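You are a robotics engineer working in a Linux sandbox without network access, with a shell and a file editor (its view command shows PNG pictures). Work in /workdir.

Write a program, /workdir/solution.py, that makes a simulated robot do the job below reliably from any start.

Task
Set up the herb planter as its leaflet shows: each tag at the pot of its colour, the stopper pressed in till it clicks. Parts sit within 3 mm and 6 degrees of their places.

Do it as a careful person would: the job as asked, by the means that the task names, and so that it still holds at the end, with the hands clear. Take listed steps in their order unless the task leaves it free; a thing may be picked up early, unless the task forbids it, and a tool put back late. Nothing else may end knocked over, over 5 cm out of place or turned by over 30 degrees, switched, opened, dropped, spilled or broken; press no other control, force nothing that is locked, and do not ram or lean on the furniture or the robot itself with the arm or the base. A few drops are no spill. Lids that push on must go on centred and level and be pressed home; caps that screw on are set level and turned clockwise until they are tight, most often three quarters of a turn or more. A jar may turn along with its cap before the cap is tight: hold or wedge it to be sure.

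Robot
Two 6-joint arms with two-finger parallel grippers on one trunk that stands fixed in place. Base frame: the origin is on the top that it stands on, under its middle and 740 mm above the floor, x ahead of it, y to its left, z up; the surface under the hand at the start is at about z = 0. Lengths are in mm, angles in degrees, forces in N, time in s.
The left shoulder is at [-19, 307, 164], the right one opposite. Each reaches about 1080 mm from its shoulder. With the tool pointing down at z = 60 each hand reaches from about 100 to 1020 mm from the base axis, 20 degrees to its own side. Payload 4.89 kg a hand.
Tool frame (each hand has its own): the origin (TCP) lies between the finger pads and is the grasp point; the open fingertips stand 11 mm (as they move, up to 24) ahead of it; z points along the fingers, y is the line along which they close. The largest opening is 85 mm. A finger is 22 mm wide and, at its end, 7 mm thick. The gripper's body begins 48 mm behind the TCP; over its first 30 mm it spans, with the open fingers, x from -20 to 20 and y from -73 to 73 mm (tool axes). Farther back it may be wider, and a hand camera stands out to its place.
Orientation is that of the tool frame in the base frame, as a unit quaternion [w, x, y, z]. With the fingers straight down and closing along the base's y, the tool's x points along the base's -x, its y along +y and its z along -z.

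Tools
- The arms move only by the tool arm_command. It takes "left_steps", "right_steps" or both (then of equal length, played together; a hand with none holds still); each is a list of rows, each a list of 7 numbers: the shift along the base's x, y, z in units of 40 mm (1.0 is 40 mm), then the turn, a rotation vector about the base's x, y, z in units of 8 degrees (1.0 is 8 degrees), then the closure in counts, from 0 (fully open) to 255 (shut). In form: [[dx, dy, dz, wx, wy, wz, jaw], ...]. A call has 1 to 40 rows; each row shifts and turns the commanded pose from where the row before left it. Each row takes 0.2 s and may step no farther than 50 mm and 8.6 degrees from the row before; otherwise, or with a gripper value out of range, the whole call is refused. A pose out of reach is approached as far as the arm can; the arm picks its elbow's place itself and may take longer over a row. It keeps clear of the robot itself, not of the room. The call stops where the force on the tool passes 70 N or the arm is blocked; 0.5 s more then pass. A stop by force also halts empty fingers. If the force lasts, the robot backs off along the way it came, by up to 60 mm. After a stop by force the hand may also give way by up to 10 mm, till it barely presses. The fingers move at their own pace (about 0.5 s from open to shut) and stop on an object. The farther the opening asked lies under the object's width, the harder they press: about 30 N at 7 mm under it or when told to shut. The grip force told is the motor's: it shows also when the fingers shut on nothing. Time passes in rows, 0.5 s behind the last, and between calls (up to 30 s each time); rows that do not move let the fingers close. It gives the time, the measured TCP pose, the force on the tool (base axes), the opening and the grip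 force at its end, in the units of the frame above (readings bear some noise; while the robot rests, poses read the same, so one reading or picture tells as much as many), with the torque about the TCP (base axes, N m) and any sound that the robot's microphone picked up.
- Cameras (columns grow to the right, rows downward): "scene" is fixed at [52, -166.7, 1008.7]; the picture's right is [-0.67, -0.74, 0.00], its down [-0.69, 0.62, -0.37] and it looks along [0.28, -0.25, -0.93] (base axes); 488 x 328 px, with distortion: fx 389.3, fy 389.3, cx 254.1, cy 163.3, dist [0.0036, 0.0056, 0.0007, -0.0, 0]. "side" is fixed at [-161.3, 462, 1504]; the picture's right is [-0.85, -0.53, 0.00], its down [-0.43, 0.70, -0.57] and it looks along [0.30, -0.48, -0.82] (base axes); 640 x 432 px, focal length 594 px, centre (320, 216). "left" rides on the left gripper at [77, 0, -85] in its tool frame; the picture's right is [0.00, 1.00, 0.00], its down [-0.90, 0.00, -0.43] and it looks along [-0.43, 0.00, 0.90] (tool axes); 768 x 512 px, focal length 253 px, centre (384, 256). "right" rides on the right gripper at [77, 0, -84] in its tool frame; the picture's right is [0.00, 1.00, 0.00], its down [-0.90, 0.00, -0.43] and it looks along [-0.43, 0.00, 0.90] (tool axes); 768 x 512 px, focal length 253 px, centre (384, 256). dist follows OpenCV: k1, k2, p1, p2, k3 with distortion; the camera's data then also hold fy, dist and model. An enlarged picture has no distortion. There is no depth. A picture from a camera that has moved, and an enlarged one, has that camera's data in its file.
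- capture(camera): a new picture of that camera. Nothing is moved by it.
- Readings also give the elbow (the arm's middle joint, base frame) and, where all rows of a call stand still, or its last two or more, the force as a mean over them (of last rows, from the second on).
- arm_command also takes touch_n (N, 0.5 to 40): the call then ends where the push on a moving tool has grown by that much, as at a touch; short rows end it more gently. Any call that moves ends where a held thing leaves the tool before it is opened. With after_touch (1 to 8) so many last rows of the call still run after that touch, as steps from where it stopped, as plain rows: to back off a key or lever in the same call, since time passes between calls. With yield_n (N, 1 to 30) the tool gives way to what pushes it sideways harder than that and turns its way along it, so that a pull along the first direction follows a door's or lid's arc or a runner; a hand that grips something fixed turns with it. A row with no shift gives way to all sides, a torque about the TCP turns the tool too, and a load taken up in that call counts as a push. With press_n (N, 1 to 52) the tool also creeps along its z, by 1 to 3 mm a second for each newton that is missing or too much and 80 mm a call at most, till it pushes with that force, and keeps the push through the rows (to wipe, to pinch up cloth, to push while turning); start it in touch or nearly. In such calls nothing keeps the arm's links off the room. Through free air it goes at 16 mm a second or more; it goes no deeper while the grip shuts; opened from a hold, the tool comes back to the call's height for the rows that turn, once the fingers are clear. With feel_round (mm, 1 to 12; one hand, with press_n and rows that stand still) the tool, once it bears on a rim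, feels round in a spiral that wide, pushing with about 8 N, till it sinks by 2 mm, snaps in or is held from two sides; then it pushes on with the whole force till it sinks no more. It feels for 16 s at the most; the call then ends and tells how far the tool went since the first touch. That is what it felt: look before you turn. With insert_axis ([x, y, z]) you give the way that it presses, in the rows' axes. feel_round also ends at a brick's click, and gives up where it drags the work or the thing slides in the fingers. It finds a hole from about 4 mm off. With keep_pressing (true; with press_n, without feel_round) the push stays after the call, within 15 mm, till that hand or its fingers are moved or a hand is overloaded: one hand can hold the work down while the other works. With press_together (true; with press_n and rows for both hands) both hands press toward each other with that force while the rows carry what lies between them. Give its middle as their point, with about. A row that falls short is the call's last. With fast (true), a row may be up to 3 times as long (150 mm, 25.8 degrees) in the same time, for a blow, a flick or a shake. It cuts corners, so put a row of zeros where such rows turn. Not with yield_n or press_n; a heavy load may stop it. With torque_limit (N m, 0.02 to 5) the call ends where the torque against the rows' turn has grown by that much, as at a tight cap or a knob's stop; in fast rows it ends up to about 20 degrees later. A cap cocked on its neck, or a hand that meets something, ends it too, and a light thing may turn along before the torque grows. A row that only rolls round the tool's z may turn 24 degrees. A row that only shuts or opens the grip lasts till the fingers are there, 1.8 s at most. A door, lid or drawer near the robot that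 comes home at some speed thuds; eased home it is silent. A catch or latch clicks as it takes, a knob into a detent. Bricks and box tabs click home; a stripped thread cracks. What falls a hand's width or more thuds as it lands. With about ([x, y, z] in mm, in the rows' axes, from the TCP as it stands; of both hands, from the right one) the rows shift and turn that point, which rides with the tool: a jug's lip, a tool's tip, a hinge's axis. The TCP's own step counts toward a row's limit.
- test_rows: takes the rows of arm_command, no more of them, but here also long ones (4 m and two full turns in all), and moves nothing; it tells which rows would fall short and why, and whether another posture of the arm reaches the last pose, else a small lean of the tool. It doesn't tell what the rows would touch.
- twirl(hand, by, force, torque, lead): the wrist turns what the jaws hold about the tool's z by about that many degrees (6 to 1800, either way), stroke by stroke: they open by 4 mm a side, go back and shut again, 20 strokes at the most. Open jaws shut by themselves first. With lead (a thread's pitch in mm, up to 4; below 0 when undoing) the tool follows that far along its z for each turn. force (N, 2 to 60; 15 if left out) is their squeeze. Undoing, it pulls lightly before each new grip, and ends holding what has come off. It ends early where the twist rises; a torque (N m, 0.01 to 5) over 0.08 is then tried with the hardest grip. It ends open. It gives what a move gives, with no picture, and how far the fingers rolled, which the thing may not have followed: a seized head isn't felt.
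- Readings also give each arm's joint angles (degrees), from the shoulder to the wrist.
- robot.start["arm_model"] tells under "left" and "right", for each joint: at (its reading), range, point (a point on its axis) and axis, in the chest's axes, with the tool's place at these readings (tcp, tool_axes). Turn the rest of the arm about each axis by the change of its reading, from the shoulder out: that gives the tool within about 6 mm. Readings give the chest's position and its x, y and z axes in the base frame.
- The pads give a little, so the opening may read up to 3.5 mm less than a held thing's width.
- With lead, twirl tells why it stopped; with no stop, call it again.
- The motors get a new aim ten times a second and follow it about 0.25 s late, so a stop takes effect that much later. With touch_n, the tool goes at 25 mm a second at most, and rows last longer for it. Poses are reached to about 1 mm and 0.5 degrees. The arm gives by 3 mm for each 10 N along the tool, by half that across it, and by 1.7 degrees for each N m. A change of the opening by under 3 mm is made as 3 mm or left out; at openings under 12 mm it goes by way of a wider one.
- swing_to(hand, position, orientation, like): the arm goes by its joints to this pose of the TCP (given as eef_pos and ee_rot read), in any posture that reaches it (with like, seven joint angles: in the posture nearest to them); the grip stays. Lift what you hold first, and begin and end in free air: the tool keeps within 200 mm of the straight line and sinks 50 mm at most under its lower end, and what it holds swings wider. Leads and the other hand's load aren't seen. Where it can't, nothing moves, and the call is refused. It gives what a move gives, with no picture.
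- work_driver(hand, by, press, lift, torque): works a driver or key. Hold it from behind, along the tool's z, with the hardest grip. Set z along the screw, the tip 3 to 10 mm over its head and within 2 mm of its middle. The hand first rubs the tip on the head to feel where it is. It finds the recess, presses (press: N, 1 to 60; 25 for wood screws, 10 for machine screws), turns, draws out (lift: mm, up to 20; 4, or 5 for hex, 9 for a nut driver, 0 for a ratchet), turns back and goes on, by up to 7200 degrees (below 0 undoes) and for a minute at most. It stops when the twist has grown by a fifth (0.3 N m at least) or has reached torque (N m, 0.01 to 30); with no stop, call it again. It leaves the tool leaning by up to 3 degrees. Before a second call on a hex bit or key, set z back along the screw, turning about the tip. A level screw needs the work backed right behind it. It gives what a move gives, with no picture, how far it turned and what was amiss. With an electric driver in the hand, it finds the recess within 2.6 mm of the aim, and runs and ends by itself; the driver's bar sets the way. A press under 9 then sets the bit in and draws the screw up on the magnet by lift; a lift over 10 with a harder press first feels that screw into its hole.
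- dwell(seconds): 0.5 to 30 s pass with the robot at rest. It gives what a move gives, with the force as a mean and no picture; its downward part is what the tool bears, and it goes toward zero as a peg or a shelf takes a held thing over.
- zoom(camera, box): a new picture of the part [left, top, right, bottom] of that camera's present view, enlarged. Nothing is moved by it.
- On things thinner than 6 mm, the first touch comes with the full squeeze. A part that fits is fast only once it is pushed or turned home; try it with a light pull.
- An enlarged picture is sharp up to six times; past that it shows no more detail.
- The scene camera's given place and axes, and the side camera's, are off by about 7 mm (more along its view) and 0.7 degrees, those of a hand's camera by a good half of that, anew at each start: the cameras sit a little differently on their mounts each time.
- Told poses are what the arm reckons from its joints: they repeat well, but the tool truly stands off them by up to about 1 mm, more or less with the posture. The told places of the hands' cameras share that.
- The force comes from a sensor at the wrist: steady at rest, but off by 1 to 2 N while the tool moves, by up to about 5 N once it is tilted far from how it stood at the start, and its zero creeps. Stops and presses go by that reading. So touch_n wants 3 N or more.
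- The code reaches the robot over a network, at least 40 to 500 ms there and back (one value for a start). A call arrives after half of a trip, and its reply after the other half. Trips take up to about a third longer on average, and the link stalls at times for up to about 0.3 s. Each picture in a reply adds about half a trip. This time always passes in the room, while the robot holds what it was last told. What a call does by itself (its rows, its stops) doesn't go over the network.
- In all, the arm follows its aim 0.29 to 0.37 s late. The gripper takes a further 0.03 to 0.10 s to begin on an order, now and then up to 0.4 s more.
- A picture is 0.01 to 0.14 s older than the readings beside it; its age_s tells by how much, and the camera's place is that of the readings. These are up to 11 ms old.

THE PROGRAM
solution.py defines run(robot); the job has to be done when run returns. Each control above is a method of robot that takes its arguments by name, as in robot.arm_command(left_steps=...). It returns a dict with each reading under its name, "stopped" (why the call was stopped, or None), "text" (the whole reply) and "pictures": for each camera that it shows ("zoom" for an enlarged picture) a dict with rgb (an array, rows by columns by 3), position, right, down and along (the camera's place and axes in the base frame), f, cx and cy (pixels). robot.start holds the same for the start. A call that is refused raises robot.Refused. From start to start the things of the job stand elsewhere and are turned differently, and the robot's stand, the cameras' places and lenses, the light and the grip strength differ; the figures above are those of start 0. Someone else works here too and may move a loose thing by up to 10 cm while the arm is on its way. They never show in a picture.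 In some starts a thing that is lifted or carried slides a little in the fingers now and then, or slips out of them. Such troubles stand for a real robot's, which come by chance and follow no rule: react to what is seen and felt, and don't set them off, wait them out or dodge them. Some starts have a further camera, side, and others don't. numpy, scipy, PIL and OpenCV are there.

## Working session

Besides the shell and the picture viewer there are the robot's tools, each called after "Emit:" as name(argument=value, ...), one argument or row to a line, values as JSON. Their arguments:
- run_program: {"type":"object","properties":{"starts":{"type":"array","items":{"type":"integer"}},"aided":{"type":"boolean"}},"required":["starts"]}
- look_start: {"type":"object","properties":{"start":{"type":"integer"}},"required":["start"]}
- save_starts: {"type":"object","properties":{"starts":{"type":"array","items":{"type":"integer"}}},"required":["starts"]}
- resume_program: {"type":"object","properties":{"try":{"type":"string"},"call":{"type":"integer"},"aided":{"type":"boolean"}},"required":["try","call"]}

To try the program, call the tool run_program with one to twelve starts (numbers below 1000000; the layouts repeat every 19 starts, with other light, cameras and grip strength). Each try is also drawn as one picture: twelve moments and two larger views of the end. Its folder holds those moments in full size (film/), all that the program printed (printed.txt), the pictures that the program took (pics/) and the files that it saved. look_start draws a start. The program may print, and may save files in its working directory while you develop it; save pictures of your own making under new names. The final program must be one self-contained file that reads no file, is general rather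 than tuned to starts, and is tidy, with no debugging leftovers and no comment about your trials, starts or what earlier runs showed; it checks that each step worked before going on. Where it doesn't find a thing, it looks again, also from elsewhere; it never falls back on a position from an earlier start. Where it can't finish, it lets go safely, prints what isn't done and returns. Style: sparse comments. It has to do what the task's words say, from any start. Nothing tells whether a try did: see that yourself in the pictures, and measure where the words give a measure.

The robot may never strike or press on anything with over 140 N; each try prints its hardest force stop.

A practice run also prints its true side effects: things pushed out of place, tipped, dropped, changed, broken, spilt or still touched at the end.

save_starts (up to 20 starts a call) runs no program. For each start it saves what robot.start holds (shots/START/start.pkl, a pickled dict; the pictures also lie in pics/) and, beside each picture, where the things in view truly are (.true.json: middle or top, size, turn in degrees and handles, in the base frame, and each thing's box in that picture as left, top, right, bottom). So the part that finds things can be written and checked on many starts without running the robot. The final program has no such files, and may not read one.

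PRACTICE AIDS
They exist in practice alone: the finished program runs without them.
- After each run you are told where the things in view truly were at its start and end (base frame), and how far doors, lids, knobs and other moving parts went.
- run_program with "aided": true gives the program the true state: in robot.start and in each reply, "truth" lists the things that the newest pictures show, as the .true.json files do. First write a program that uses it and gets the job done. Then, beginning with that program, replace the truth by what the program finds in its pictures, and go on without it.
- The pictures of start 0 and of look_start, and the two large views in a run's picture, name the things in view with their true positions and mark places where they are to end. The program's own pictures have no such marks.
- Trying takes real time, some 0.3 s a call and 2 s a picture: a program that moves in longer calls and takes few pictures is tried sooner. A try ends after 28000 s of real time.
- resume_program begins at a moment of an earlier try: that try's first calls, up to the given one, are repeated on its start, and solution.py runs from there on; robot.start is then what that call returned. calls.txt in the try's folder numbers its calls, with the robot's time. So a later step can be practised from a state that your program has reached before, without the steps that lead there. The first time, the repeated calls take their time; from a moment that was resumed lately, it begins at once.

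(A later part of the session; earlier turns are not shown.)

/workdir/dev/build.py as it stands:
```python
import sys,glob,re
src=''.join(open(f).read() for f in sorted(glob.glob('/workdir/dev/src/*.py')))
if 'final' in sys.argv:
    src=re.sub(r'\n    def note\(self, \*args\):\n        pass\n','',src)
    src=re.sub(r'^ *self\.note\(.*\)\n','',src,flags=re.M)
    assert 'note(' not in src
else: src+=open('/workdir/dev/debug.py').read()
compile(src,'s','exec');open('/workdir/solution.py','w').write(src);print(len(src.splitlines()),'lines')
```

```bash
cd /workdir && cat dev/src/e_mover.py dev/src/f_scene.py
```

```text
# ---------------------------------------------------------------- moving

def line(start, end, step=40.0, degrees=8.0):
    """Poses from just after start to end, in even steps."""
    move, spin = end[:3, 3] - start[:3, 3], twist(start, end)
    count = int(max(norm(move) / step, norm(spin) / degrees)) + 1
    return [frame(turn(spin, t)[:3, :3] @ start[:3, :3], start[:3, 3] + t * move)
            for t in np.arange(1, count + 1) / count]


def ball_gaps(centres, balls):
    """Distance from each of centres (n, k, 3) to the nearest of balls (m, 4) or (n, m, 4)."""
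    others = np.swapaxes(balls[..., :3], -1, -2)
    squares = (centres ** 2).sum(-1)[..., None] + (others ** 2).sum(-2)[..., None, :] - 2 * centres @ others
    return (np.sqrt(np.maximum(squares, 0)) - balls[..., None, :, 3]).min(-1)


class Mover:
    """Moves the arms, clear of each other and of the things that it has been told of."""

    def __init__(self, robot):
        self.robot = robot
        self.arms = [Arm(name, robot.start) for name in ("right", "left")]
        self.things, self.clicks = [], 0
        self.random = np.random.default_rng(0)

    def other(self, arm):
        return self.arms[arm is self.arms[0]]

    def standing(self):
        """The things whose place is known and that no hand holds."""
        return [t for t in self.things if t.pose is not None and all(t is not a.held for a in self.arms)]

    def rows(self, arm, poses):
        jaw = float(np.clip((85.1 - arm.opening) * 3, 0, 255))
        return [[*((b[:3, 3] - a[:3, 3]) / 40).tolist(), *(twist(a, b) / 8).tolist(), jaw]
                for a, b in zip([arm.tool] + list(poses), poses)]

    def command(self, arm, poses, **options):
        """Runs through tool poses; gives the last reply."""
        rows = self.rows(arm, poses)
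        for first in range(0, len(rows), 40):
            try:
                reply = self.robot.arm_command(**{arm.name + "_steps": rows[first:first + 40]}, **options)
            except self.robot.Refused as refusal:
                raise Trouble(f"a move was refused: {refusal}") from refusal
            for each in self.arms:
                each.read(reply)
            self.clicks += "snap" in reply["text"] or "click" in reply["text"]
            if "left the tool" in (reply["stopped"] or ""):
                raise Trouble("what the hand held has slipped out")
            if reply["stopped"]:
                break
        return reply

    def follow(self, arm, poses):
        """Runs through free air, and checks that the hand got there."""
        reply = self.command(arm, list(poses) + [poses[-1]])
        if reply["stopped"] or norm(arm.tool[:3, 3] - poses[-1][:3, 3]) > 6 or norm(twist(arm.tool, poses[-1])) > 3:
            raise Trouble(f"the {arm.name} hand fell short: {reply['stopped']}")

    def set_jaws(self, arm, opening):
        arm.opening = opening
        self.command(arm, [arm.tool] * 3)

    def load(self, arm, opening, hold=None, part=None):
        """Balls (x, y, z, radius, room wanted) of the hand and of what it holds, in the tool frame."""
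        balls = hand_balls(np.clip(opening, 0, 85))
        if part is None:
            return balls
        held = part.balls()
        return np.vstack([balls, np.c_[carry(hold, held[:, :3]), held[:, 3], np.full(len(held), 7.0)]])

    def room(self, arm, joints, load, skip=(), other_joints=None, floor=0.0):
        """Room around the arm as a share of the room wanted: a row for each posture, a column for each obstacle."""
        joints = np.atleast_2d(joints)
        things = [t for t in self.standing() if t not in skip]
        room = np.full((len(joints), len(things) + 3), -9.0)
        good = ~np.isnan(joints[:, 0])
        if not good.any():
            return room
        tools, links = arm.forward(joints[good])
        hand = load[:, :3] @ np.swapaxes(tools[:, :3, :3], 1, 2) + tools[:, None, :3, 3]
        centres = np.concatenate([links[:, 4:, :3], hand], 1)
        radii = np.r_[links[0, 4:, 3], load[:, 3]]
        wanted = np.r_[np.full(links.shape[1] - 4, 16.0), load[:, 4]]
        gaps = [t.distance(centres.reshape(-1, 3), 110).reshape(centres.shape[:2]) for t in things]
        fixed = np.vstack([MAST, self.other(arm).balls(other_joints)])
        gaps.append(ball_gaps(centres, fixed[fixed[:, 3] > 8]) - 6)
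        own = np.full(centres.shape[:2], np.inf)
        outer = len(load) + 6
        own[:, -outer:] = ball_gaps(centres[:, -outer:], links[:, :11]) - 4
        front = np.r_[np.zeros(links.shape[1] - 4, bool), load[:, 2] > -170]
        own[:, front] = np.minimum(own[:, front], ball_gaps(centres[:, front], links[:, 11:21]) - 4)
        low = centres[..., 2].copy()
        low[:, -len(load):] -= floor
        room[good] = np.stack([((g - radii) / wanted).min(1) for g in gaps + [own, low]], 1)
        return room

    def lowest(self, tool, load):
        return (carry(tool, load[:, :3])[:, 2] - load[:, 3]).min()

    def cruise(self, start, end):
        """A height that clears the low things along the way between two points."""
        way = np.linspace(start, end, 20)[:, :2]
        tops = [carry(t.pose, list(product(*zip(t.low, t.high))))[:, 2].max() for t in self.standing()
                if norm(way - t.centre[:2]).min() < t.radius + 90]
        return max([top for top in tops if top < 200] + [75]) + 22

    def rise(self, arm, tool, load, height):
        """The pose straight above, at a height or as near to it as there is room."""
        heights = np.arange(0, max(height - self.lowest(tool, load), 0) + 10, 10)
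        poses = np.array([shift(z=h) @ tool for h in heights])
        room = self.room(arm, arm.inverse(poses), load).min(1)
        blocked = np.flatnonzero(room < min(room[0], 1.5) - 0.2)
        poses, room = poses[:blocked[0] if len(blocked) else None], room[:blocked[0] if len(blocked) else None]
        return poses[np.flatnonzero(room >= min(room.max(), 1.5))[-1]]

    def sweep(self, arm, start, end, step=40.0, degrees=8.0):
        """Postures along the straight way between two postures, in steps of the tool no longer than given."""
        tools = arm.forward(np.linspace(start, end, 25))[0]
        turns = np.einsum("nij,nij->n", tools[1:, :3, :3], tools[:-1, :3, :3])
        pace = max(norm(np.diff(tools[:, :3, 3], axis=0)).max() / step,
                   np.degrees(np.arccos(min((turns.min() - 1) / 2, 1))) / degrees,
                   np.abs(end - start).max() / 24 / 10)
        return np.linspace(start, end, int(24 * pace) + 2)[1:]

    def route(self, arm, start, end, load):
        """Postures at which to change course, on a short free way from start to end."""
        ends = np.array([start, end])
        floor = max(min(135, *(self.lowest(t, load) for t in arm.forward(ends)[0])) - 45, 0)
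        at_ends = self.room(arm, ends, load, floor=floor)
        for margin, count in ((2.0, 0), (2.0, 150), (1.2, 400), (0.8, 700)):
            need = np.minimum(at_ends.min(0) - 0.1, margin)
            spread = self.random.uniform(0.1, 1, (count, 1)) * (30, 30, 35, 40, 25, 45)
            nodes = start + self.random.random((count, 1)) * (end - start) + self.random.normal(size=(count, 6)) * spread
            nodes = nodes[np.isfinite(arm.inverse(arm.forward(nodes)[0])[:, 0])] if count else nodes
            nodes = nodes[arm.slack(nodes) > 0]
            if len(nodes):
                nodes = nodes[(self.room(arm, nodes, load, floor=floor) >= margin).all(1)
                              & (tilt(arm.forward(nodes)[0] @ DOWN) < max(50, *tilt(arm.forward(ends)[0] @ DOWN)))]
            nodes = np.vstack([ends, nodes])
            lengths = norm((nodes[:, None] - nodes) * JOINT_PACE) + 8
            free = set()
            for _ in range(150):
                previous = dijkstra(lengths, indices=1, return_predecessors=True)[1]
                if previous[0] < 0:
                    break
                path = [0]
                while path[-1] != 1:
                    path.append(previous[path[-1]])
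                for a, b in zip(path, path[1:]):
                    if (a, b) not in free:
                        postures = self.sweep(arm, nodes[a], nodes[b], 12, 5)
                        if (self.room(arm, postures, load, floor=floor) < need).any():
                            lengths[a, b] = lengths[b, a] = np.inf
                            break
                        free.add((a, b))
                else:
                    return nodes[path]
        raise Trouble(f"there is no free way for the {arm.name} arm")

    def travel(self, arm, goal):
        """Takes the hand to a pose: straight if that is near and free, else up, across and down."""
        width = max(arm.width, arm.opening)
        load = self.load(arm, width, arm.hold, arm.held)
        if np.isnan(arm.inverse(goal)[0, 0]):
            raise Trouble(f"the {arm.name} arm does not reach there")
        if norm(goal[:3, 3] - arm.tool[:3, 3]) < 60 and norm(twist(arm.tool, goal)) < 20:
            joints = arm.inverse(np.array([arm.tool] + line(arm.tool, goal, 8, 3)))
            room = self.room(arm, joints, load)
            if np.abs(np.diff(joints, axis=0)).max() < 20 and (room >= np.minimum(room[[0, -1]].min(0) - 0.1, 1.5)).all():
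                return self.follow(arm, line(arm.tool, goal, 20))
        height = self.cruise(arm.tool[:3, 3], goal[:3, 3])
        first, last = self.rise(arm, arm.tool, load, height), self.rise(arm, goal, load, height)
        start = arm.inverse(first)[0]
        stops = self.route(arm, arm.joints if np.isnan(start[0]) else start, arm.inverse(last)[0], load)
        poses = line(arm.tool, first, 30) + [first]
        for a, b in zip(stops, stops[1:]):
            poses += list(arm.forward(self.sweep(arm, a, b))[0])
            poses.append(poses[-1])
        self.follow(arm, poses + line(last, goal, 30))

    def parks(self, arm):
        """Postures, high over the table, in which an arm can wait."""
        pans = (10, 45, -30) if arm.side > 0 else (-25, 10)
        return [np.array([pan, -20, 70, 50, 90, 0.0]) for pan in pans]

    def park(self, arm, joints=None):
        joints = self.parks(arm)[0] if joints is None else joints
        if np.abs(arm.joints - joints).max() > 3:
            self.travel(arm, arm.forward(joints)[0][0])

    def vantage(self, arm, target, distance, unlike=(), other_joints=None, skip=()):
        """The cost and tool pose of the best free view of a point, from a direction unlike those given."""
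        aim = shift(*carry(CAMERA, distance * np.array([0, -0.2, 0.98])))
        tools = np.array([shift(*target) @ turn(Z, spin) @ turn(Y, -lean) @ turn(X, roll) @ DOWN @ inv(aim)
                          for spin, lean, roll in product(range(0, 360, 20), (-15, 0, 15, 35), (0, -25, 25))])
        joints, load = arm.inverse(tools), self.load(arm, max(arm.width, arm.opening), arm.hold, arm.held)
        room = self.room(arm, joints, load, other_joints=other_joints, floor=60).min(1)
        eyes = (tools @ CAMERA)[:, :3, 3]
        cost = norm((joints - arm.joints) * JOINT_PACE) / 100 + tilt(tools @ DOWN) / 40 + 4 * np.maximum(2.5 - room, 0)
        for direction in unlike:
            cost += 5 * np.maximum(1 - norm(unit(eyes - target) - direction) / 0.6, 0)
        spots = target + 25 * np.array([0 * Z, X, -X, Y, -Y])
        others = np.vstack([MAST, self.other(arm).balls(other_joints)])
        best = (np.inf, None)
        for i in [i for i in np.argsort(cost) if room[i] > 1]:
            if cost[i] > best[0]:
                break
            hidden = behind_balls(eyes[i], spots, np.vstack([arm.forward(joints[i])[1][0], others]))
            for thing in self.standing():
                if thing not in skip:
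                    hidden |= thing.entry(eyes[i], spots) < 0.97
            total = cost[i] + 8 * hidden[0] + 6 * hidden.mean()
            if total < best[0]:
                best = (total, tools[i])
        return best


# ---------------------------------------------------------------- keeping track of the table

class Scene(Mover):
    """Finds the things with the hands' cameras, and notices when they have moved."""

    def __init__(self, robot):
        super().__init__(robot)
        self.parts = make_parts()
        self.deck, self.tank, self.holder, self.leaflet = self.parts[0], make_tank(), make_holder(), make_leaflet()
        self.stopper, self.pots, self.tags = self.parts[1], self.parts[4:7], self.parts[7:]
        self.supports = self.holder, self.tank, self.deck
        self.things = [self.tank, self.leaflet, self.holder] + self.parts
        self.last_seen, self.missed = {}, set()

    def others(self, thing):
        return [t for t in self.things if t.pose is not None and t is not thing]

    def base_of(self, part):
        return self.tank if part is self.deck else self.deck

    def seat(self, part):
        return self.base_of(part).pose @ part.seat

    def sights(self, thing, views):
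        return [(view, view.depths(self.others(thing), thing.colour)) for view in views]

    def look(self, arm):
        if arm.held:
            arm.held.pose = arm.tool @ arm.hold
        picture = self.robot.capture(camera=arm.name)["pictures"][arm.name]
        return View(picture, arm, np.vstack([MAST] + [each.balls() for each in self.arms]))

    def make_way(self, arm, park):
        """Parks the other arm, if need be after this one has got out of its way."""
        try:
            self.park(self.other(arm), park)
        except Trouble:
            self.park(arm)
            self.park(self.other(arm), park)

    def look_at(self, target, distance, earlier=(), arms=None):
        """A view of a point from a direction unlike those of earlier views, or None."""
        unlike = [unit(view.eye - target) for view in earlier]
        skip = [t for t in self.standing() if t.distance(target[None])[0] < 5]
        options = []
        for arm in arms or self.arms:
            park = self.parks(self.other(arm))[0]
            cost, tool = self.vantage(arm, target, distance, unlike, park, skip)
            options.append((cost + (not arm.calibrated) * (arm is self.arms[1]), arm, park, tool))
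        for _, arm, park, tool in sorted(options, key=FIRST):
            if tool is not None:
                try:
                    self.make_way(arm, park)
                    self.travel(arm, tool)
                    return self.look(arm)
                except Trouble as trouble:
                    print(f"No view with the {arm.name} hand: {trouble}")
        return None

    def look_round(self, targets, distance, arms=None):
        views = []
        for target in targets:
            view = self.look_at(np.array(target, float), distance, views, arms)
            views += [view] * (view is not None)
        return views

    def adjust(self, views, things, freedom=resting):
        """Fits things and the cameras' mounts to views."""
        free = {thing: freedom(thing) for thing in things if thing.pose is not None}
        free.update({view.arm.mount: MOUNT_PLAY for view in views})
        return fit(views, free, self.others(None))

    def calibrate(self, arm, views=()):
        """Learns how a hand's camera sits, from views of the deck from three sides."""
        spots = [carry(self.deck.pose, (x, 0, DECK_TOP)) for x in (60, -60, 0)]
        close = self.look_round(spots, 230, [arm])
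        known = [t for t in [self.tank, self.holder] + self.parts if t in self.standing()]
        self.adjust(list(views) + close, known, resting if views else lambda thing: ((0.03,) * 6, np.eye(3)))
        arm.calibrated = True
        self.note("calibrated", self.deck, arm.name, np.r_[arm.mount.pose[:3, 3], twist(np.eye(4), arm.mount.pose)])
        return close

    def put(self, thing, pose):
        """Notes a thing's pose, and with it those of the parts fitted to it."""
        thing.pose = pose
        if thing is self.tank and pose is not None and pose[1, 0] > 0:
            thing.pose = pose @ turn(Z, 180)
        if thing is self.deck and self.deck.fitted and pose is not None:
            for part in self.parts[1:]:
                if part.fitted:
                    part.pose = pose @ part.seat
            if self.tank.pose is None or norm((pose - self.tank.pose)[:2, 3]) > 3:
                self.tank.pose = pose @ inv(DECK_ON_TANK)

    def search(self, thing, views, centre, radius):
        """How well the best pose of a thing agrees with views, and that pose."""
        sights, others = self.sights(thing, views), self.others(thing)
        if thing is self.leaflet:
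            starts = [shift(*self.tank.pose[:3, 3] + (160, y, 0)) @ turn(Z, -90) for y in (-60, 0, 60)]
            starts = [settle(thing, pose, sights) for pose in starts]
        elif thing is self.holder:
            tags = [p for p in self.tags if p.pose is not None and not p.fitted and p.pose[2, 2] > 0.9]
            starts = [shift(*tag.pose[:2, 3]) @ frame(tag.pose[:3, :3]) @ flip @ shift(*-slot[:2, 3])
                      for tag in tags for flip in tag.symmetry for slot in SLOTS]
            starts.sort(key=lambda pose: -sum((np.abs(carry(inv(pose), tag.centre)[:2]) < (65, 45)).all() for tag in tags))
            starts = starts[:6]
        else:
            return locate(thing, sights, others, self.supports, centre, radius)
        return max([(0.0, None)] + [polish(thing, pose, sights, others) for pose in starts], key=FIRST)

    def identify(self, views, things, least=0.2):
        """Looks in views for those of things whose place is unknown."""
        for thing in things:
            if thing.pose is None:
                whole = (np.array([400, -200, 0]), 700) if self.tank.pose is None else (self.tank.centre, 600)
                score, pose = self.search(thing, views, *self.last_seen.get(thing, whole))
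                self.note("identify", thing, score, pose)
                if score > (0.4 if thing is self.holder else least):
                    self.put(thing, pose)

    def identify_parts(self, views):
        """The pots first, and the holder by the tags that stand in it."""
        self.identify(views, [self.tank, self.deck] + self.parts[4:])
        if self.holder.pose is None:
            self.identify(views, [self.holder])
            for tag in self.tags:
                if self.holder.pose is not None and tag.pose is not None and over(self.holder, tag.centre):
                    tag.pose[2, 3] = 5 if tag.pose[2, 2] > 0.9 else tag.pose[2, 3]
        self.identify(views, self.parts[1:4])

    def survey(self):
        right, left = self.arms
        self.follow(left, line(left.tool, shift(330, 140, 470) @ DOWN))
        self.follow(right, line(right.tool, shift(330, -280, 470) @ DOWN))
        views = [self.look(arm) for arm in self.arms]
        self.things += room_around(views)
        for spot in ((400, -200, 0), (350, -400, 0), (350, 0, 0)):
            self.identify(views, [self.tank])
            if self.tank.pose is None:
                views += self.look_round([spot], 500)
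        if self.tank.pose is None:
            raise Trouble("the tank was not found")
        self.identify(views, [self.leaflet], least=0)
        x, y, _ = self.tank.centre
        views += self.look_round([(x - 50, y + 280, 30), (x - 20, y - 300, 30), (x - 230, y - 200, 30)], 380)
        self.identify(views, [self.deck])
        self.find(self.deck)
        self.adjust(views, [self.tank, self.deck])
        self.identify(views, self.pots)
        views += self.calibrate(right, views)
        self.identify_parts(views)
        self.adjust(views, [self.tank, self.holder] + self.parts)
        self.things[-3:] = room_around(views)
        for part in self.parts:
            self.find(part)

    def find(self, thing):
        """Looks from more and more places till a thing's place is known."""
        x, y, _ = self.tank.centre
        spots = [(x + dx, y + dy, 30) for dx, dy in ((0, -310), (-220, -300), (130, -310), (-220, 0), (-150, 280), (80, 280))]
        if thing in self.last_seen:
            near = self.last_seen[thing][0] * (1, 1, 0) + 40 * Z
            spots = [near, near] + sorted(spots, key=lambda spot: norm(spot - near))
        views = []
        for i, spot in enumerate(spots):
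            if thing.pose is not None:
                break
            if i == 2:
                self.last_seen.pop(thing, None)
            view = self.look_at(np.array(spot, float), 300, views[-1:])
            if view is not None:
                views.append(view)
                self.identify_parts(views[-3:])
        if thing.pose is None:
            raise Trouble(f"the {thing.name} was not found")

    def lose(self, thing, radius=160):
        if thing.pose is not None:
            self.last_seen[thing] = thing.centre, radius
        thing.pose = None

    def track(self, thing, view):
        """Measures a thing afresh in a view; tells whether it has moved, or is lost."""
        known, centre, others = thing.pose, thing.centre, self.others(thing)
        edges = fit([view], {thing: staying(thing)}, others, (6, 3, 2))[thing]
        fitted, thing.pose = thing.pose, known
        self.note("refresh", thing, edges, fitted)
        if edges < 0.6:
            sights = self.sights(thing, [view])
            colours, seen = view.overlap(thing, fitted, sights[0][1])
            rival, pose = max(polish(thing, known, sights, others), self.search(thing, [view], centre, 150), key=FIRST)
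            self.note("rival", thing, rival, pose, colours, seen)
            if rival > max(0.25, colours * (0.3 + 1.2 * edges)):
                if norm(carry(pose, thing.middle) - centre) > 6 or not thing.solids[0].is_round and norm(twist(pose, known)) > 8:
                    self.put(thing, pose)
                    return True
            elif seen > 0.4 and colours < 0.1 and edges < 0.4 and thing not in self.missed:
                self.missed.add(thing)
                self.lose(thing)
                return True
        self.put(thing, fitted if edges > 0.35 else known)
        return False

    def refresh(self, view, target):
        """Tracks a target, and follows the loose things near it that have clearly gone; tells whether any has moved."""
        moved = self.track(target, view)
        if moved and self.holder.pose is not None and self.holder.distance(view.eye[None])[0] < 250:
            score, _ = polish(self.holder, self.holder.pose, self.sights(self.holder, [view]), self.others(self.holder))
            self.note("refresh", self.holder, score, self.holder.pose)
            if score < 0.3 and not view.hidden(carry(self.holder.pose, [HOLDER_TOP * Z]), [])[0]:
                for part in self.parts:
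                    if part in self.standing() and not part.fitted and over(self.holder, part.centre):
                        self.lose(part)
                self.lose(self.holder)
        for thing in self.parts:
            if thing in self.standing() and thing is not target and not thing.fitted and norm(thing.centre - view.eye) < 300:
                score, seen = view.overlap(thing, thing.pose, self.sights(thing, [view])[0][1])
                if seen > 0.6 and score < 0.1:
                    rival, pose = self.search(thing, [view], thing.centre, 130)
                    self.note("rival", thing, rival, pose)
                    if rival > 0.35 and norm(carry(pose, thing.middle) - thing.centre) > 12:
                        self.put(thing, pose)
                        moved = True
        return moved

    def note(self, *args):
        pass
```

```bash
cd /workdir && cat dev/src/g_plan.py dev/src/h_job.py
```

```text
# ---------------------------------------------------------------- choosing grasps

# park is the other arm's posture, hand the tool's pose in the part's frame, pick and place are turns of the part
Plan = namedtuple("Plan", "cost arm park grip hand pick place goal", defaults=[None] * 7)
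STRADDLE = frame(np.array([Y, X, -Z]).T)


class Goal(namedtuple("Goal", "base spot")):
    """A place for a part: a pose on a thing or, with no base, on the table."""

    @property
    def pose(self):
        return self.base.pose @ self.spot if self.base else self.spot


def spins_for(part, pose, way):
    """Those of a part's symmetries with which the tool comes from above and its fingers close level."""
    tools = pose @ np.array(part.symmetry) @ way
    slopes = np.abs(tools[:, 2, 1])
    return [part.symmetry[i] for i in np.argsort(slopes) if tools[i, 2, 2] < -0.45 and slopes[i] < 0.2]


def hands(part, ends):
    """Ways to hold a part that suit both ends (pose, floor) of its move: cost, grip, tool in its frame, spins."""
    found = []
    for grip, lean in product(part.grips, range(-180, 180, 10)):
        way = turn(Z, grip.spin) @ turn(X, -lean) @ STRADDLE
        spins = [spins_for(part, pose, way) for pose, _ in ends]
        if not all(spins) or len(part.symmetry) == 1 and abs(lean) > 10:
            continue
        tip, layers = fingertip(grip.width), len(np.unique(grip.patch[:, :2], axis=0))
        origins = grip.patch.mean(0) + carry(way, list(product(range(-20, 21), [0], np.arange(-14, 16) - tip)))
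        x, _, z = np.moveaxis((grip.patch - origins[:, None]) @ way[:3, :3], 2, 0)
        pinched = (np.abs(x) < 9.5) & (z < tip - 2) & (z > tip - 34)
        touch = pinched.sum(1) / min(layers, 5)
        offset = (x * pinched).sum(1) / np.maximum(pinched.sum(1), 1)
        tips = origins[:, None] + carry(way, hand_balls(grip.width)[:15:5, :3])
        free = np.min([carry(pose @ spin[0], tips)[..., 2].min(1) - 3.7 - floor for (pose, floor), spin in zip(ends, spins)], 0)
        slant = np.mean([tilt(pose @ spin[0] @ way @ DOWN) for (pose, _), spin in zip(ends, spins)])
        view = np.degrees(np.arccos(unit(origins + (way @ CAMERA)[:3, 3] - grip.patch.mean(0))[:, 2]))
        cost = (0.15 * np.maximum(10 - touch, 0) + 0.03 * np.maximum(touch - 10, 0) + 0.5 * np.maximum(2.5 - free, 0)
                + 0.06 * np.abs(offset) + slant / 60 + np.maximum(view - 48, 0) / 18
                + np.maximum(22 - view, 0) / 30 * (part.sink > 30))
        cost[(touch < 4) | (free < 0.8)] = np.inf
        kinds = (touch > 0, touch <= touch[cost.argmin()] - 3, offset > 4.5, offset < -4.5, free > 6.5)
        for i in {np.where(kind, cost, np.inf).argmin() for kind in kinds if np.isfinite(cost[kind]).any()}:
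            found.append((cost[i], grip, shift(*origins[i]) @ way, spins))
    return sorted(found, key=FIRST)


def floor_under(part, pose):
    return min(carry(pose, s.points)[:, 2].min() for s in part.solids if s.colour)


def above(part, pose, tool, load):
    """How far to raise a tool so that the fingertips are well over a part."""
    top = max(carry(pose, s.points)[:, 2].max() for s in part.solids)
    return max(top + 18 - (carry(tool, load[:, :3])[:, 2] - load[:, 3]).min(), 25)


class Planner(Scene):
    """Chooses the hand, and the way to hold a part."""

    def __init__(self, robot):
        super().__init__(robot)
        self.failed = []

    def grasp_costs(self, arm, park, part, poses, grip, hand):
        """The cost of coming down on a part at each of poses, and the postures there."""
        load = np.vstack([hand_balls(grip.width + 2 * grip.play), hand_balls(grip.width)[:15:5]])
        tools = np.array(poses) @ hand
        lift = max(above(part, poses[0], tools[0], load), part.sink + 25)
        skip = [part] + [self.tank] * (part is self.deck and over(self.tank, carry(poses[0], part.middle)))
        give = [0.7 * (t in self.tags and part in self.tags) for t in self.standing() if t not in skip] + [0] * 3
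        costs = np.zeros(len(tools))
        for height in (0, lift / 3, lift):
            good = np.isfinite(costs)
            if good.any():
                joints = arm.inverse(shift(z=height) @ tools[good])
                room = self.room(arm, joints, load, skip, park) + give
                tight = (1 / np.clip(room, 0.1, 1.6) - 1 / 1.6).sum(1) + np.maximum(1 - arm.slack(joints) / 8, 0)
                costs[good] += np.where(room.min(1) > 0.1, tight, np.inf)
        return costs, arm.inverse(tools)

    def floor(self, part, pose):
        """The level of the surface around a part at a pose."""
        spot = carry(pose, part.middle)
        tops = [t.pose[2, 3] + t.high[2] for t in self.supports if t is not part and t.pose is not None and over(t, spot)]
        return floor_under(part, pose) if part is self.deck else max(tops + [0])

    def plan(self, part, goal, limit=np.inf):
        """The cheapest way to take a part and set it at a goal, if one costs less than a limit."""
        best = Plan(limit)
        ways = hands(part, [(pose, self.floor(part, pose)) for pose in (part.pose, goal.pose)])
        for rank, arm in product(range(2), self.arms):
            park = self.parks(self.other(arm))[rank]
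            for cost, grip, hand, (picks, places) in ways:
                cost += rank + 1.0 * (not arm.calibrated)
                if cost > best.cost - 0.3:
                    break
                cost += 1.5 * sum(p.arm is arm and norm(twist(p.hand, hand)) < 15 for p in self.failed)
                take, start = self.grasp_costs(arm, park, part, part.pose @ picks, grip, hand)
                if cost + take.min() < best.cost:
                    give, end = self.grasp_costs(arm, park, part, goal.pose @ places, grip, hand)
                    total = cost + take[:, None] + give + np.nan_to_num(norm((start[:, None] - end) * JOINT_PACE)) / 150
                    i, j = np.unravel_index(total.argmin(), total.shape)
                    if total[i, j] < best.cost:
                        best = Plan(total[i, j], arm, park, grip, hand, picks[i], places[j], goal)
        return best

    def best_pose(self, arm, park, part, poses, grip, hand):
        """The cost and index of the one of a part's poses at which a hand comes down best."""
        costs, joints = self.grasp_costs(arm, park, part, poses, grip, hand)
        costs += np.nan_to_num(norm((joints - arm.joints) * JOINT_PACE)) / 150
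        return costs.min(), costs.argmin()

    def replan(self, plan):
        """A plan with the turn at the goal that suits the part as it now sits in the fingers."""
        part, hand = plan.arm.held, inv(plan.arm.hold)
        spins = [plan.place] + list(part.symmetry)
        return plan._replace(place=spins[self.best_pose(plan.arm, plan.park, part, plan.goal.pose @ spins, plan.grip, hand)[1]])

    def stopovers(self, part):
        """Free places at which a part can be set down for a new grip."""
        others = self.others(part)
        if part in self.tags and self.holder.pose is not None:
            for slot in SLOTS:
                if all(norm((self.holder.pose @ slot - t.pose)[:2, 3]) > 22 for t in self.standing() if t in self.parts):
                    yield Goal(self.holder, slot)
        x, y, _ = self.tank.centre
        spots = np.array(list(product(np.arange(200, x - 90, 20), np.arange(y - 240, y + 240, 20), [20])))
        space = np.min([t.distance(spots) for t in others] + [ball_gaps(spots[None], a.balls())[0] for a in self.arms], 0)
        spot = spots[np.argmax(np.minimum(space - part.radius, 100) - 0.05 * norm(spots - part.centre))]
        for (way, support), spin in product(rests(part, self.supports), (0, 180, 90, 270)):
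            steady = 45 < tilt(way) < 120 or tilt(way) < 45 and part.solids[1].high[0] > max(9, part.high[0] / 2)
            if support is None and steady and not (spin and is_upright_round(part, way)):
                yield Goal(None, shift(*spot[:2]) @ turn(Z, spin) @ way)

    def choose(self, part):
        """The plan for a part's next move: to its seat or, if that is much easier, to a stopover."""
        seat, here = Goal(self.base_of(part), part.seat), part.pose
        best = self.plan(part, seat, 40)
        for goal in list(self.stopovers(part)) if best.cost > 6 else ():
            part.pose = goal.pose
            later = self.plan(part, seat, min(best.cost - 3, 8))
            part.pose = here
            first = self.plan(part, goal, best.cost - later.cost - 2) if later.arm else later
            if first.arm:
                best = first._replace(cost=first.cost + later.cost + 2)
        if not best.arm:
            raise Trouble(f"no hand gets at the {part.name}")
        return best


# ---------------------------------------------------------------- the job

def gap(plan):
    """How far the held part is over its goal."""
    return (plan.arm.tool @ plan.arm.hold - plan.goal.pose)[2, 3]


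def hover(plan, height):
    """The tool's pose with the held part's foot at a height over its hole."""
    return shift(z=plan.arm.held.sink + height) @ plan.goal.pose @ plan.place @ inv(plan.arm.hold)


class Job(Planner):
    """Fits the parts one by one, and checks each."""

    def __init__(self, robot):
        super().__init__(robot)
        self.stopper_home, self.way_back = False, None

    def lower(self, arm, depth, force):
        """Goes straight down till the tool meets something; tells whether it did."""
        end = shift(z=-depth) @ arm.tool
        stopped = self.command(arm, line(arm.tool, end, 3), touch_n=force)["stopped"]
        short = arm.tool[2, 3] - end[2, 3]
        if not stopped and short > 2:
            self.command(arm, line(arm.tool, shift(z=short) @ arm.tool, 10))
        return bool(stopped) or short > 2

    def push(self, arm, force, rows, **options):
        return self.command(arm, [arm.tool] * rows, press_n=force, insert_axis=[0, 0, -1], **options)

    def lift(self, arm, height):
        self.follow(arm, line(arm.tool, shift(z=height) @ arm.tool, 10))

    def straddle(self, part, plan):
        """Brings the open fingers down around a part; tells whether it was still there."""
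        arm, opening = plan.arm, plan.grip.width + 2 * plan.grip.play
        self.make_way(arm, plan.park)
        part.pose = part.pose @ plan.pick
        height = above(part, part.pose, part.pose @ plan.hand, hand_balls(opening))
        self.set_jaws(arm, opening)
        self.travel(arm, shift(z=height) @ part.pose @ plan.hand)
        if self.refresh(self.look(arm), part):
            return False
        self.follow(arm, line(arm.tool, shift(z=height - 10) @ part.pose @ plan.hand, 10))
        goal = part.pose @ plan.hand
        blocked = self.lower(arm, arm.tool[2, 3] - goal[2, 3], 6) and arm.tool[2, 3] - goal[2, 3] > 2.5
        if self.refresh(self.look(arm), part) or blocked:
            self.note("blocked", part, blocked, arm.tool[2, 3] - goal[2, 3])
            self.lift(arm, height)
            return False
        goal = part.pose @ plan.hand
        if norm((goal - arm.tool)[:2, 3]) > 1.3:
            self.follow(arm, [frame(goal[:3, :3], (*goal[:2, 3], arm.tool[2, 3]))])
        return True

    def take(self, part):
        """Picks a part up; gives the plan by which it did."""
        for _ in range(4):
            self.find(part)
            plan = self.choose(part)
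            self.note("plan", part, plan)
            self.failed.append(plan)
            if not plan.arm.calibrated:
                self.calibrate(plan.arm)
            if self.straddle(part, plan):
                break
        else:
            self.lose(part)
            raise Trouble(f"the fingers did not get around the {part.name}")
        arm, grip = plan.arm, plan.grip
        self.set_jaws(arm, max(grip.width - 14, 0))
        hold = inv(arm.tool) @ part.pose
        arm.held, arm.grip, arm.hold = part, grip, shift(y=-carry(hold, grip.patch.mean(0))[1]) @ hold
        in_holder = self.holder.pose is not None and over(self.holder, part.centre)
        origin = Goal(self.holder, inv(self.holder.pose) @ part.pose) if in_holder else Goal(None, part.pose)
        self.way_back = plan._replace(goal=origin, place=np.eye(4))
        self.note("closed", part, arm.width)
        if not arm.has_hold():
            raise Trouble(f"the fingers did not close on the {part.name}")
        self.lift(arm, part.sink + 12)
        return plan

    def sight_held(self, arm, view):
        """Measures how the held part sits in the fingers: as it was taken, unless it has clearly slid."""
        part, trials = arm.held, []
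        if not arm.has_hold():
            raise Trouble(f"the {part.name} is no longer in the fingers")
        start, spin = arm.tool @ arm.hold, 0.01 if part.solids[0].is_round else 0.5
        axes = (start @ turn(Z, arm.grip.spin))[:3, :3]
        for doubt, play, reaches in ((0, (0.2, 0.4, 0.2, 0.4, 0.2, spin), (6, 4, 3, 2)),
                                     (0.15, (0.4, 2, 2, 4, 0.5, spin), (14, 9, 5, 3, 2, 2))):
            part.pose = start
            share = fit([view], {part: (play, axes)}, self.others(None), reaches)[part]
            trials.append((share - doubt, part.pose))
        part.pose = max(trials, key=FIRST)[1]
        self.note("held", part, dict(zip(self.parts, map(FIRST, trials))), inv(start) @ part.pose, view)
        arm.hold = inv(arm.tool) @ part.pose

    def line_up(self, plan):
        """Brings the held part to just over its hole, by sight of both; tells whether the hole was still there."""
        arm, base = plan.arm, plan.goal.base
        first = hover(plan, 22)
        if base is self.tank:
            aside = shift(z=100) @ first @ shift(x=-90)
            if self.room(arm, arm.inverse(aside), self.load(arm, arm.width, arm.hold, arm.held)).min() > 1.5:
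                first = aside
        for tool in (first, None):
            self.travel(arm, hover(plan, 7) if tool is None else tool)
            view = self.look(arm)
            self.sight_held(arm, view)
            if base and (tool is first or base is not self.tank) and self.track(base, view):
                return False
        return True

    def insert(self, plan, nudge):
        """Lowers the held part, feeling for the hole if it misses; tells whether it went in."""
        arm, part = plan.arm, plan.arm.held
        snaps = part is self.stopper and plan.goal.base is self.deck
        home = 7.8 if snaps else 4.5
        self.follow(arm, line(arm.tool, shift(*nudge) @ hover(plan, 3), 8, 3))
        clicks = self.clicks
        self.lower(arm, gap(plan) + 4, 5)
        self.note("lowered", part, gap(plan), arm.force)
        if gap(plan) > home and plan.goal.base in (self.deck, self.holder):
            reply = self.push(arm, 10, 3, feel_round=4)
            self.note("felt", part, gap(plan), reply["stopped"])
        if snaps and gap(plan) < home:
            self.push(arm, 36, 10)
            self.command(arm, [arm.tool])
            self.stopper_home = self.clicks > clicks
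            self.note("pushed", part, gap(plan), self.stopper_home, arm.force)
            return self.stopper_home or gap(plan) < 5.5
        return gap(plan) < home

    def set_in(self, plan):
        arm, part = plan.arm, plan.arm.held
        for nudge in ((0, 0), (0, 0), (1.5, 0), (-1.5, 0), (0, 1.5), (0, -1.5)):
            try:
                if plan.goal.base:
                    self.find(plan.goal.base)
                plan = self.replan(plan)
                if self.line_up(plan) and self.insert(plan, nudge):
                    return
            except Trouble as trouble:
                if not arm.has_hold():
                    raise
                print(f"Setting the {part.name} in: {trouble}")
            self.lift(arm, np.clip(TANK_TOP + 35 - floor_under(part, arm.tool @ arm.hold), 0, 70))
        raise Trouble(f"the {part.name} did not go in")

    def let_go(self, arm):
        part = arm.held
        part.pose, arm.held, arm.hold = arm.tool @ arm.hold, None, None
        self.set_jaws(arm, arm.grip.width + 2 * arm.grip.play)
        self.lift(arm, above(part, part.pose, arm.tool, hand_balls(arm.opening)))

    def press_stopper(self):
        """Pushes the stopper home with the shut fingertips."""
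        part, options, clicks = self.stopper, [], self.clicks
        hand, poses = shift(z=part.high[2] + fingertip(0)) @ STRADDLE, self.seat(part) @ part.symmetry
        for arm in self.calibrated():
            park = self.parks(self.other(arm))[0]
            cost, i = self.best_pose(arm, park, part, poses, Grip(0, 0, 0, None), hand)
            options.append((cost, arm, park, poses[i] @ hand))
        _, arm, park, tool = min(options, key=FIRST)
        self.make_way(arm, park)
        self.set_jaws(arm, 0)
        self.travel(arm, shift(z=25) @ tool)
        self.lower(arm, 28, 5)
        self.push(arm, 42, 10)
        self.note("pressed", part, arm.tool[2, 3] - tool[2, 3], arm.force)
        self.stopper_home = self.clicks > clicks or abs(arm.tool[2, 3] - tool[2, 3]) < 2
        self.lift(arm, 40)

    def calibrated(self):
        return [arm for arm in self.arms if arm.calibrated]

    def inspect(self, part, views):
        """Measures a part at or over its seat; gives the share of its edges that are seen there."""
        base, trials = self.base_of(part), []
        fit(views, {base: staying(base)}, self.others(part), (6, 3, 2))
        spin = 0.01 if part.solids[0].is_round else 1
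        for doubt, raised in ((0, 0), (0.12, 0.15), (0.12, 0.35), (0.12, 0.6), (0.12, 1)):
            part.pose = shift(z=raised * part.sink) @ self.seat(part)
            play = (0.3, 0.3, 0.5, 0.5, 0.5, spin) if raised == 0 else (1, 1, 2, 1.5, 1.5, spin)
            share = fit(views, {part: (play, np.eye(3))}, self.others(None), (8, 5, 3, 2))[part]
            trials.append((share - doubt, part.pose))
            if trials[0][0] > 0.7:
                break
        share, part.pose = max(trials, key=FIRST)
        self.note("check", part, dict(enumerate(map(FIRST, trials))), inv(self.seat(part)) @ part.pose, views[0])
        return share

    def is_at_seat(self, part, distance=2.8, angle=5.5):
        error = inv(self.seat(part)) @ part.pose
        askew = tilt(error) if part.solids[0].is_round else min(norm(twist(spin, error)) for spin in part.symmetry)
        return norm(carry(error, part.middle) - part.middle) < distance and askew < angle

    def confirm(self, part, views):
        """Notes a part as fitted if it is seen at its seat, at first sight or from two more sides."""
        seen = bool(views) and self.inspect(part, views) > 0.5
        if not (seen and self.is_at_seat(part)):
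            part.pose = self.seat(part)
            views = self.look_round([part.centre + part.sink / 2 * Z] * 2, 200, self.calibrated())
            seen = bool(views) and self.inspect(part, views) > 0.42
        if not seen:
            self.lose(part)
        elif self.is_at_seat(part) or part is self.stopper and self.stopper_home:
            heading = np.degrees(np.arctan2(part.pose[1, 0], part.pose[0, 0]))
            level = shift(*part.pose[:2, 3], self.seat(part)[2, 3]) @ turn(Z, heading)
            part.pose, part.fitted = level if part is self.deck else self.seat(part), True

    def bring(self, part):
        """Takes a part to its seat, or to a stopover; gives the arm that did."""
        plan = self.take(part)
        self.set_in(plan)
        self.failed, clicks = [], self.clicks
        self.let_go(plan.arm)
        self.stopper_home |= part is self.stopper and plan.goal.base is self.deck and self.clicks > clicks
        return plan.arm

    def free_hands(self):
        """Puts back what a hand still holds, and forgets the place of what it has lost."""
        for arm in self.arms:
            part = arm.held
            if part is None:
                continue
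            try:
                if arm.has_hold():
                    self.set_in(self.way_back)
            except Trouble as trouble:
                print(f"Putting the {part.name} back: {trouble}")
                if arm.has_hold():
                    self.lower(arm, 110, 5)
            try:
                self.let_go(arm)
            finally:
                self.lose(part, 250)

    def attempt(self, part):
        self.free_hands()
        self.find(self.base_of(part))
        self.find(part)
        stuck = part is self.stopper and self.is_at_seat(part, 8, 15)
        views = [] if stuck or self.is_at_seat(part) else [self.look(self.bring(part))]
        if not self.is_at_seat(part, 10, 20):
            return
        if part is self.stopper and not self.stopper_home:
            self.press_stopper()
            views = []
        self.confirm(part, views)

    def install(self, part):
        for _ in range(7):
            try:
                self.attempt(part)
            except Trouble as trouble:
                print(f"Fitting the {part.name}: {trouble}")
            if part.fitted:
                return
        raise Trouble(f"the {part.name} could not be fitted")

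    def run(self):
        try:
            self.survey()
            self.note("surveyed")
            for part in self.parts:
                self.install(part)
        except Trouble as trouble:
            print(f"Giving up: {trouble}")
        for step in (self.free_hands, *(partial(self.park, arm) for arm in self.arms)):
            with suppress(Trouble):
                step()
        missing = [part.name for part in self.parts if not part.fitted]
        print("Not fitted: " + ", ".join(missing) if missing else "The planter is set up.")


def run(robot):
    Job(robot).run()
```

```bash
cd /workdir && cat dev/debug.py
```

```text
import pickle, time, builtins, traceback, os
NAMES={'planter deck':'deck','filler stopper':'stopper','gauge tube':'gauge tube','gauge float':'float','orange basil pot':'basil pot','blue chive pot':'chive pot','yellow thyme pot':'thyme pot','orange basil tag':'basil tag','blue chive tag':'chive tag','yellow thyme tag':'thyme tag','planter tank':'tank','planter parts holder':'holder','herb planter leaflet':'leaflet'}
np.set_printoptions(suppress=True, precision=1, linewidth=200)
STATE = dict(n=0, clock=0, truth={}, log='log.txt', sheet=[], t0=time.process_time())
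def print(*a):
    with open(STATE['log'], 'a') as f: builtins.print(f"[{STATE['n']} {STATE['clock']:.0f}s]", *a, file=f)
def _truth(r):
    T = r.get('truth')
    if T:
        for t in (T['things'] if isinstance(T, dict) else T):
            if t['name'] in NAMES: STATE['truth'][NAMES[t['name']]] = (t, STATE['n'])
class Recorder:
    def __init__(s, robot):
        s.robot, s.start, s.Refused, s.rec = robot, robot.start, robot.Refused, []
        _truth(s.start)
    def __getattr__(s, name):
        def call(**k):
            STATE['n'] += 1
            try: r = getattr(s.robot, name)(**k)
            except s.Refused as e:
                s.rec.append((name, k, str(e))); raise
            STATE['clock'] = r.get('clock', STATE['clock']); _truth(r)
            q = dict(r); q['pictures'] = {c: {a: b for a, b in p.items() if a != 'rgb'} for c, p in (r.get('pictures') or {}).items()}
            s.rec.append((name, k, q))
            if r.get('stopped') and 'touch_n' not in k or 'heard' in r.get('text', ''):
                print('   >>', r.get('stopped'), [l for l in r['text'].splitlines() if 'heard' in l])
            return r
        return call
def _err(thing, pose):
    if thing.name not in STATE['truth'] or pose is None: return ''
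    t, n = STATE['truth'][thing.name]
    d = carry(pose, thing.middle) - t['centre']
    yaw = (np.degrees(np.arctan2(pose[1, 0], pose[0, 0])) - t['yaw'] + 90) % 180 - 90
    return f"| err {d} yaw {'-' if thing.solids[0].is_round else round(yaw, 1)} tilt {tilt(pose):.0f}/{t['tilt']}" + ('' if n >= STATE['n'] - 0 else f' (old {n})')
def _six(T): return np.r_[T[:3, 3], twist(np.eye(4), T)]
def _crop(job, view, part, label):
    c = view.project(part.centre); h = int(np.clip(part.radius * view.focal / norm(part.centre - view.eye) * 1.5, 50, 380)); k = 130 / h
    im = cv2.warpAffine(np.clip(view.image, 0, 255).astype(np.uint8), np.array([[k, 0, -(c[0] - h) * k], [0, k, -(c[1] - h) * k]]), (260, 260), flags=cv2.INTER_CUBIC)
    for t in {part, job.base_of(part)}:
        if t.pose is None: continue
        P, N, o, w = view.edges(t, job.others(t), 2)
        for p, oo, ww in zip(view.project(P), o, w):
            cv2.circle(im, tuple(np.int32((p - c + h) * k * 16).tolist()), 10, (0, 255, 255) if abs(oo) < .8 and ww[0] > .15 * ww[1] else (255, 0, 255), -1, cv2.LINE_AA, 4)
    cv2.putText(im, f"{STATE['n']} {label}", (3, 12), 0, .42, (255, 255, 0), 1)
    STATE['sheet'].append(im)
def _note(self, what, thing=None, *a):
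    name = thing.name if thing else ''
    if what in ('identify', 'refresh', 'rival'):
        print(f'  {what} {name} {a[0]:.2f}', None if a[1] is None else carry(a[1], thing.middle), _err(thing, a[1]), *[round(float(x), 2) for x in a[2:]])
    elif what == 'plan':
        P = a[0]; h = turn(Z, -P.grip.spin) @ P.hand
        print(f"PLAN {name} {P.arm.name} cost {P.cost:.1f} lean {np.degrees(np.arctan2(-h[1, 2], -h[2, 2])):.0f} w{P.grip.width} hand {P.hand[:3, 3]} to {P.goal.base and P.goal.base.name} {P.goal.pose[:3, 3]}")
    elif what in ('held', 'check'):
        print(f'  {what} {name}', [round(float(v), 2) for v in a[0].values()], _six(a[1]), *[round(float(x), 2) for x in a[3:]], _err(thing, thing.pose), _err(self.base_of(thing), self.base_of(thing).pose) * (what == 'check'))
        _crop(self, a[2], thing, what + ' ' + name)
    elif what == 'surveyed':
        print('SURVEY walls', [t.pose[:2, 3] for t in self.things[-3:-1]], 'rel', self.things[-3].pose[1, 3] + 200 - self.tank.centre[1], self.things[-2].pose[0, 3] - 200 - self.tank.centre[0], 'mount', _six(self.arms[0].mount.pose))
        for t in self.things[:-3]: print('     ', t.name, None if t.pose is None else t.centre, _err(t, t.pose))
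    else:
        print(f'  {what} {name}', *[round(float(x), 1) if isinstance(x, (float, np.floating)) else x for x in a])
Scene.note = _note
def run(robot):
    R = Recorder(robot); job = Job(R); STATE['job'] = job
    try: job.run()
    except Exception: print('CRASH', traceback.format_exc())
    print('cpu', round(time.process_time() - STATE['t0']))
    if STATE['log'] == 'log.txt':
        pickle.dump(dict(start=robot.start, rec=R.rec), open('rec.pkl', 'wb'))
    S = STATE['sheet']
    if S:
        S += [S[0] * 0] * (-len(S) % 6)
        cv2.imwrite(STATE['log'].replace('log.txt', 'sheet.jpg'), np.vstack([np.hstack(S[i:i + 6]) for i in range(0, len(S), 6)])[..., ::-1])
    builtins.print(*[l for l in open(STATE['log']) if any(k in l for k in ('Fitting', 'Setting', 'Giving', 'CRASH', 'Not fitted', 'set up', 'Putting'))][:8], sep='')
```

```bash
cd /workdir && python dev/build.py
```

```text
1677 lines
```

Emit:
run_program(
  starts=[0,40,41],
  aided=true,
)

```text
start 0: the program ran to its end; ended at 447 s after 194 calls; force stops 0; side effects: none; picture: runs/018_start0/film.png
truly, at the start (base frame, mm): planter deck middle [302.0, -355.0, 9.0], turned -90.0 degrees; orange basil pot middle [309.0, -116.0, 46.0], turned -33.0 degrees; orange basil tag middle [238.0, -611.0, 27.0], turned -89.0 degrees; blue chive pot middle [426.0, -145.0, 57.0], turned -35.0 degrees; blue chive tag middle [239.0, -666.0, 27.0], turned -89.0 degrees; yellow thyme pot middle [162.0, -204.0, 44.0], turned -142.0 degrees; yellow thyme tag middle [237.0, -556.0, 27.0], turned -89.0 degrees; gauge tube middle [374.0, -727.0, 31.0], turned 70.0 degrees; gauge float middle [300.0, -609.0, 41.0], turned -89.0 degrees; filler stopper middle [417.0, -746.0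, 12.0], turned 95.0 degrees; return spring middle [428.0, 103.0, 40.0], turned -90.0 degrees; return spring middle [428.0, 157.0, 40.0], turned -90.0 degrees; planter tank middle [433.0, -360.0, 34.0], turned -90.0 degrees; spring holder middle [428.0, 130.0, 16.0], turned -90.0 degrees; planter parts holder middle [270.0, -610.0, 12.0], turned -89.0 degrees; post cap middle [333.0, 125.0, 10.0], turned -90.0 degrees
truly, at the end (base frame, mm): planter deck middle [434.0, -359.0, 70.0], turned -90.0 degrees; orange basil pot middle [443.0, -259.0, 80.0], turned -63.0 degrees; orange basil tag middle [400.0, -260.0, 82.0], turned 90.0 degrees; blue chive pot middle [443.0, -329.0, 91.0], turned -65.0 degrees; blue chive tag middle [400.0, -330.0, 82.0], turned -89.0 degrees; yellow thyme pot middle [443.0, -399.0, 78.0], turned -111.0 degrees; yellow thyme tag middle [401.0, -399.0, 82.0], turned 90.0 degrees; gauge tube middle [455.0, -465.0, 69.0], turned 150.0 degrees; gauge float middle [455.0, -466.0, 80.0], turned -49.0 degrees; filler stopper middle [414.0, -465.0, 81.0], turned 55.0 degrees
[52 140s] Fitting the stopper: the right hand fell short: None
[194 447s] The planter is set up.

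start 40: the program ran to its end; ended at 552 s after 218 calls; force stops 0; side effects: none; picture: runs/018_start40/film.png
truly, at the start (base frame, mm): planter deck middle [191.0, -173.0, 9.0], turned 132.0 degrees; orange basil pot middle [369.0, 183.0, 46.0], turned -82.0 degrees; orange basil tag middle [297.0, -419.0, 27.0], turned -98.0 degrees; blue chive pot middle [421.0, 76.0, 57.0], turned -152.0 degrees; blue chive tag middle [289.0, -473.0, 27.0], turned -98.0 degrees; yellow thyme pot middle [332.0, 59.0, 44.0], turned 177.0 degrees; yellow thyme tag middle [304.0, -364.0, 27.0], turned -98.0 degrees; gauge tube middle [334.0, -550.0, 31.0], turned 55.0 degrees; gauge float middle [358.0, -427.0, 41.0], turned -98.0 degrees; filler stopper middle [396.0, -474.0, 12.0], turned -126.0 degrees; planter parts holder middle [328.0, -423.0, 12.0], turned -98.0 degrees; herb planter leaflet middle [616.0, -176.0, 133.0], turned -86.0 degrees; planter tank middle [433.0, -160.0, 34.0], turned -90.0 degrees
truly, at the end (base frame, mm): planter deck middle [431.0, -160.0, 70.0], turned -89.0 degrees; orange basil pot middle [439.0, -60.0, 80.0], turned -99.0 degrees; orange basil tag middle [396.0, -60.0, 82.0], turned -90.0 degrees; blue chive pot middle [439.0, -129.0, 91.0], turned -171.0 degrees; blue chive tag middle [398.0, -131.0, 82.0], turned 90.0 degrees; yellow thyme pot middle [440.0, -199.0, 78.0], turned 145.0 degrees; yellow thyme tag middle [398.0, -200.0, 82.0], turned -89.0 degrees; gauge tube middle [453.0, -266.0, 69.0], turned 84.0 degrees; gauge float middle [453.0, -266.0, 80.0], turned -31.0 degrees; filler stopper middle [413.0, -266.0, 81.0], turned -54.0 degrees
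[59 170s] Fitting the stopper: the left hand fell short: None
[218 552s] The planter is set up.

start 41: the program ran to its end; ended at 711 s after 272 calls; force stops 0; side effects: none; picture: runs/018_start41/film.png
truly, at the start (base frame, mm): planter deck middle [179.0, -168.0, 9.0], turned 63.0 degrees; orange basil pot middle [246.0, 220.0, 46.0], turned -2.0 degrees; orange basil tag middle [309.0, -422.0, 27.0], turned -93.0 degrees; blue chive pot middle [421.0, 113.0, 57.0], turned -13.0 degrees; blue chive tag middle [306.0, -477.0, 27.0], turned -93.0 degrees; yellow thyme pot middle [292.0, 104.0, 44.0], turned -19.0 degrees; yellow thyme tag middle [312.0, -367.0, 27.0], turned -93.0 degrees; gauge tube middle [324.0, -301.0, 31.0], turned -82.0 degrees; gauge float middle [371.0, -425.0, 41.0], turned -93.0 degrees; filler stopper middle [365.0, -553.0, 12.0], turned -64.0 degrees; planter tank middle [433.0, -160.0, 34.0], turned -90.0 degrees; planter parts holder middle [341.0, -423.0, 12.0], turned -93.0 degrees; herb planter leaflet middle [635.0, -145.0, 133.0], turned -89.0 degrees
truly, at the end (base frame, mm): planter deck middle [431.0, -161.0, 70.0], turned -89.0 degrees; orange basil pot middle [438.0, -61.0, 80.0], turned -40.0 degrees; orange basil tag middle [396.0, -61.0, 82.0], turned -90.0 degrees; blue chive pot middle [439.0, -130.0, 91.0], turned -64.0 degrees; blue chive tag middle [398.0, -131.0, 82.0], turned 92.0 degrees; yellow thyme pot middle [439.0, -200.0, 78.0], turned -57.0 degrees; yellow thyme tag middle [399.0, -201.0, 82.0], turned -90.0 degrees; gauge tube middle [454.0, -266.0, 69.0], turned -81.0 degrees; gauge float middle [454.0, -265.0, 80.0], turned -116.0 degrees; filler stopper middle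 [412.0, -267.0, 81.0], turned -133.0 degrees
[52 149s] Fitting the stopper: the right hand fell short: None
[164 441s] Fitting the chive pot: the chive pot did not go in
[272 711s] The planter is set up.
```

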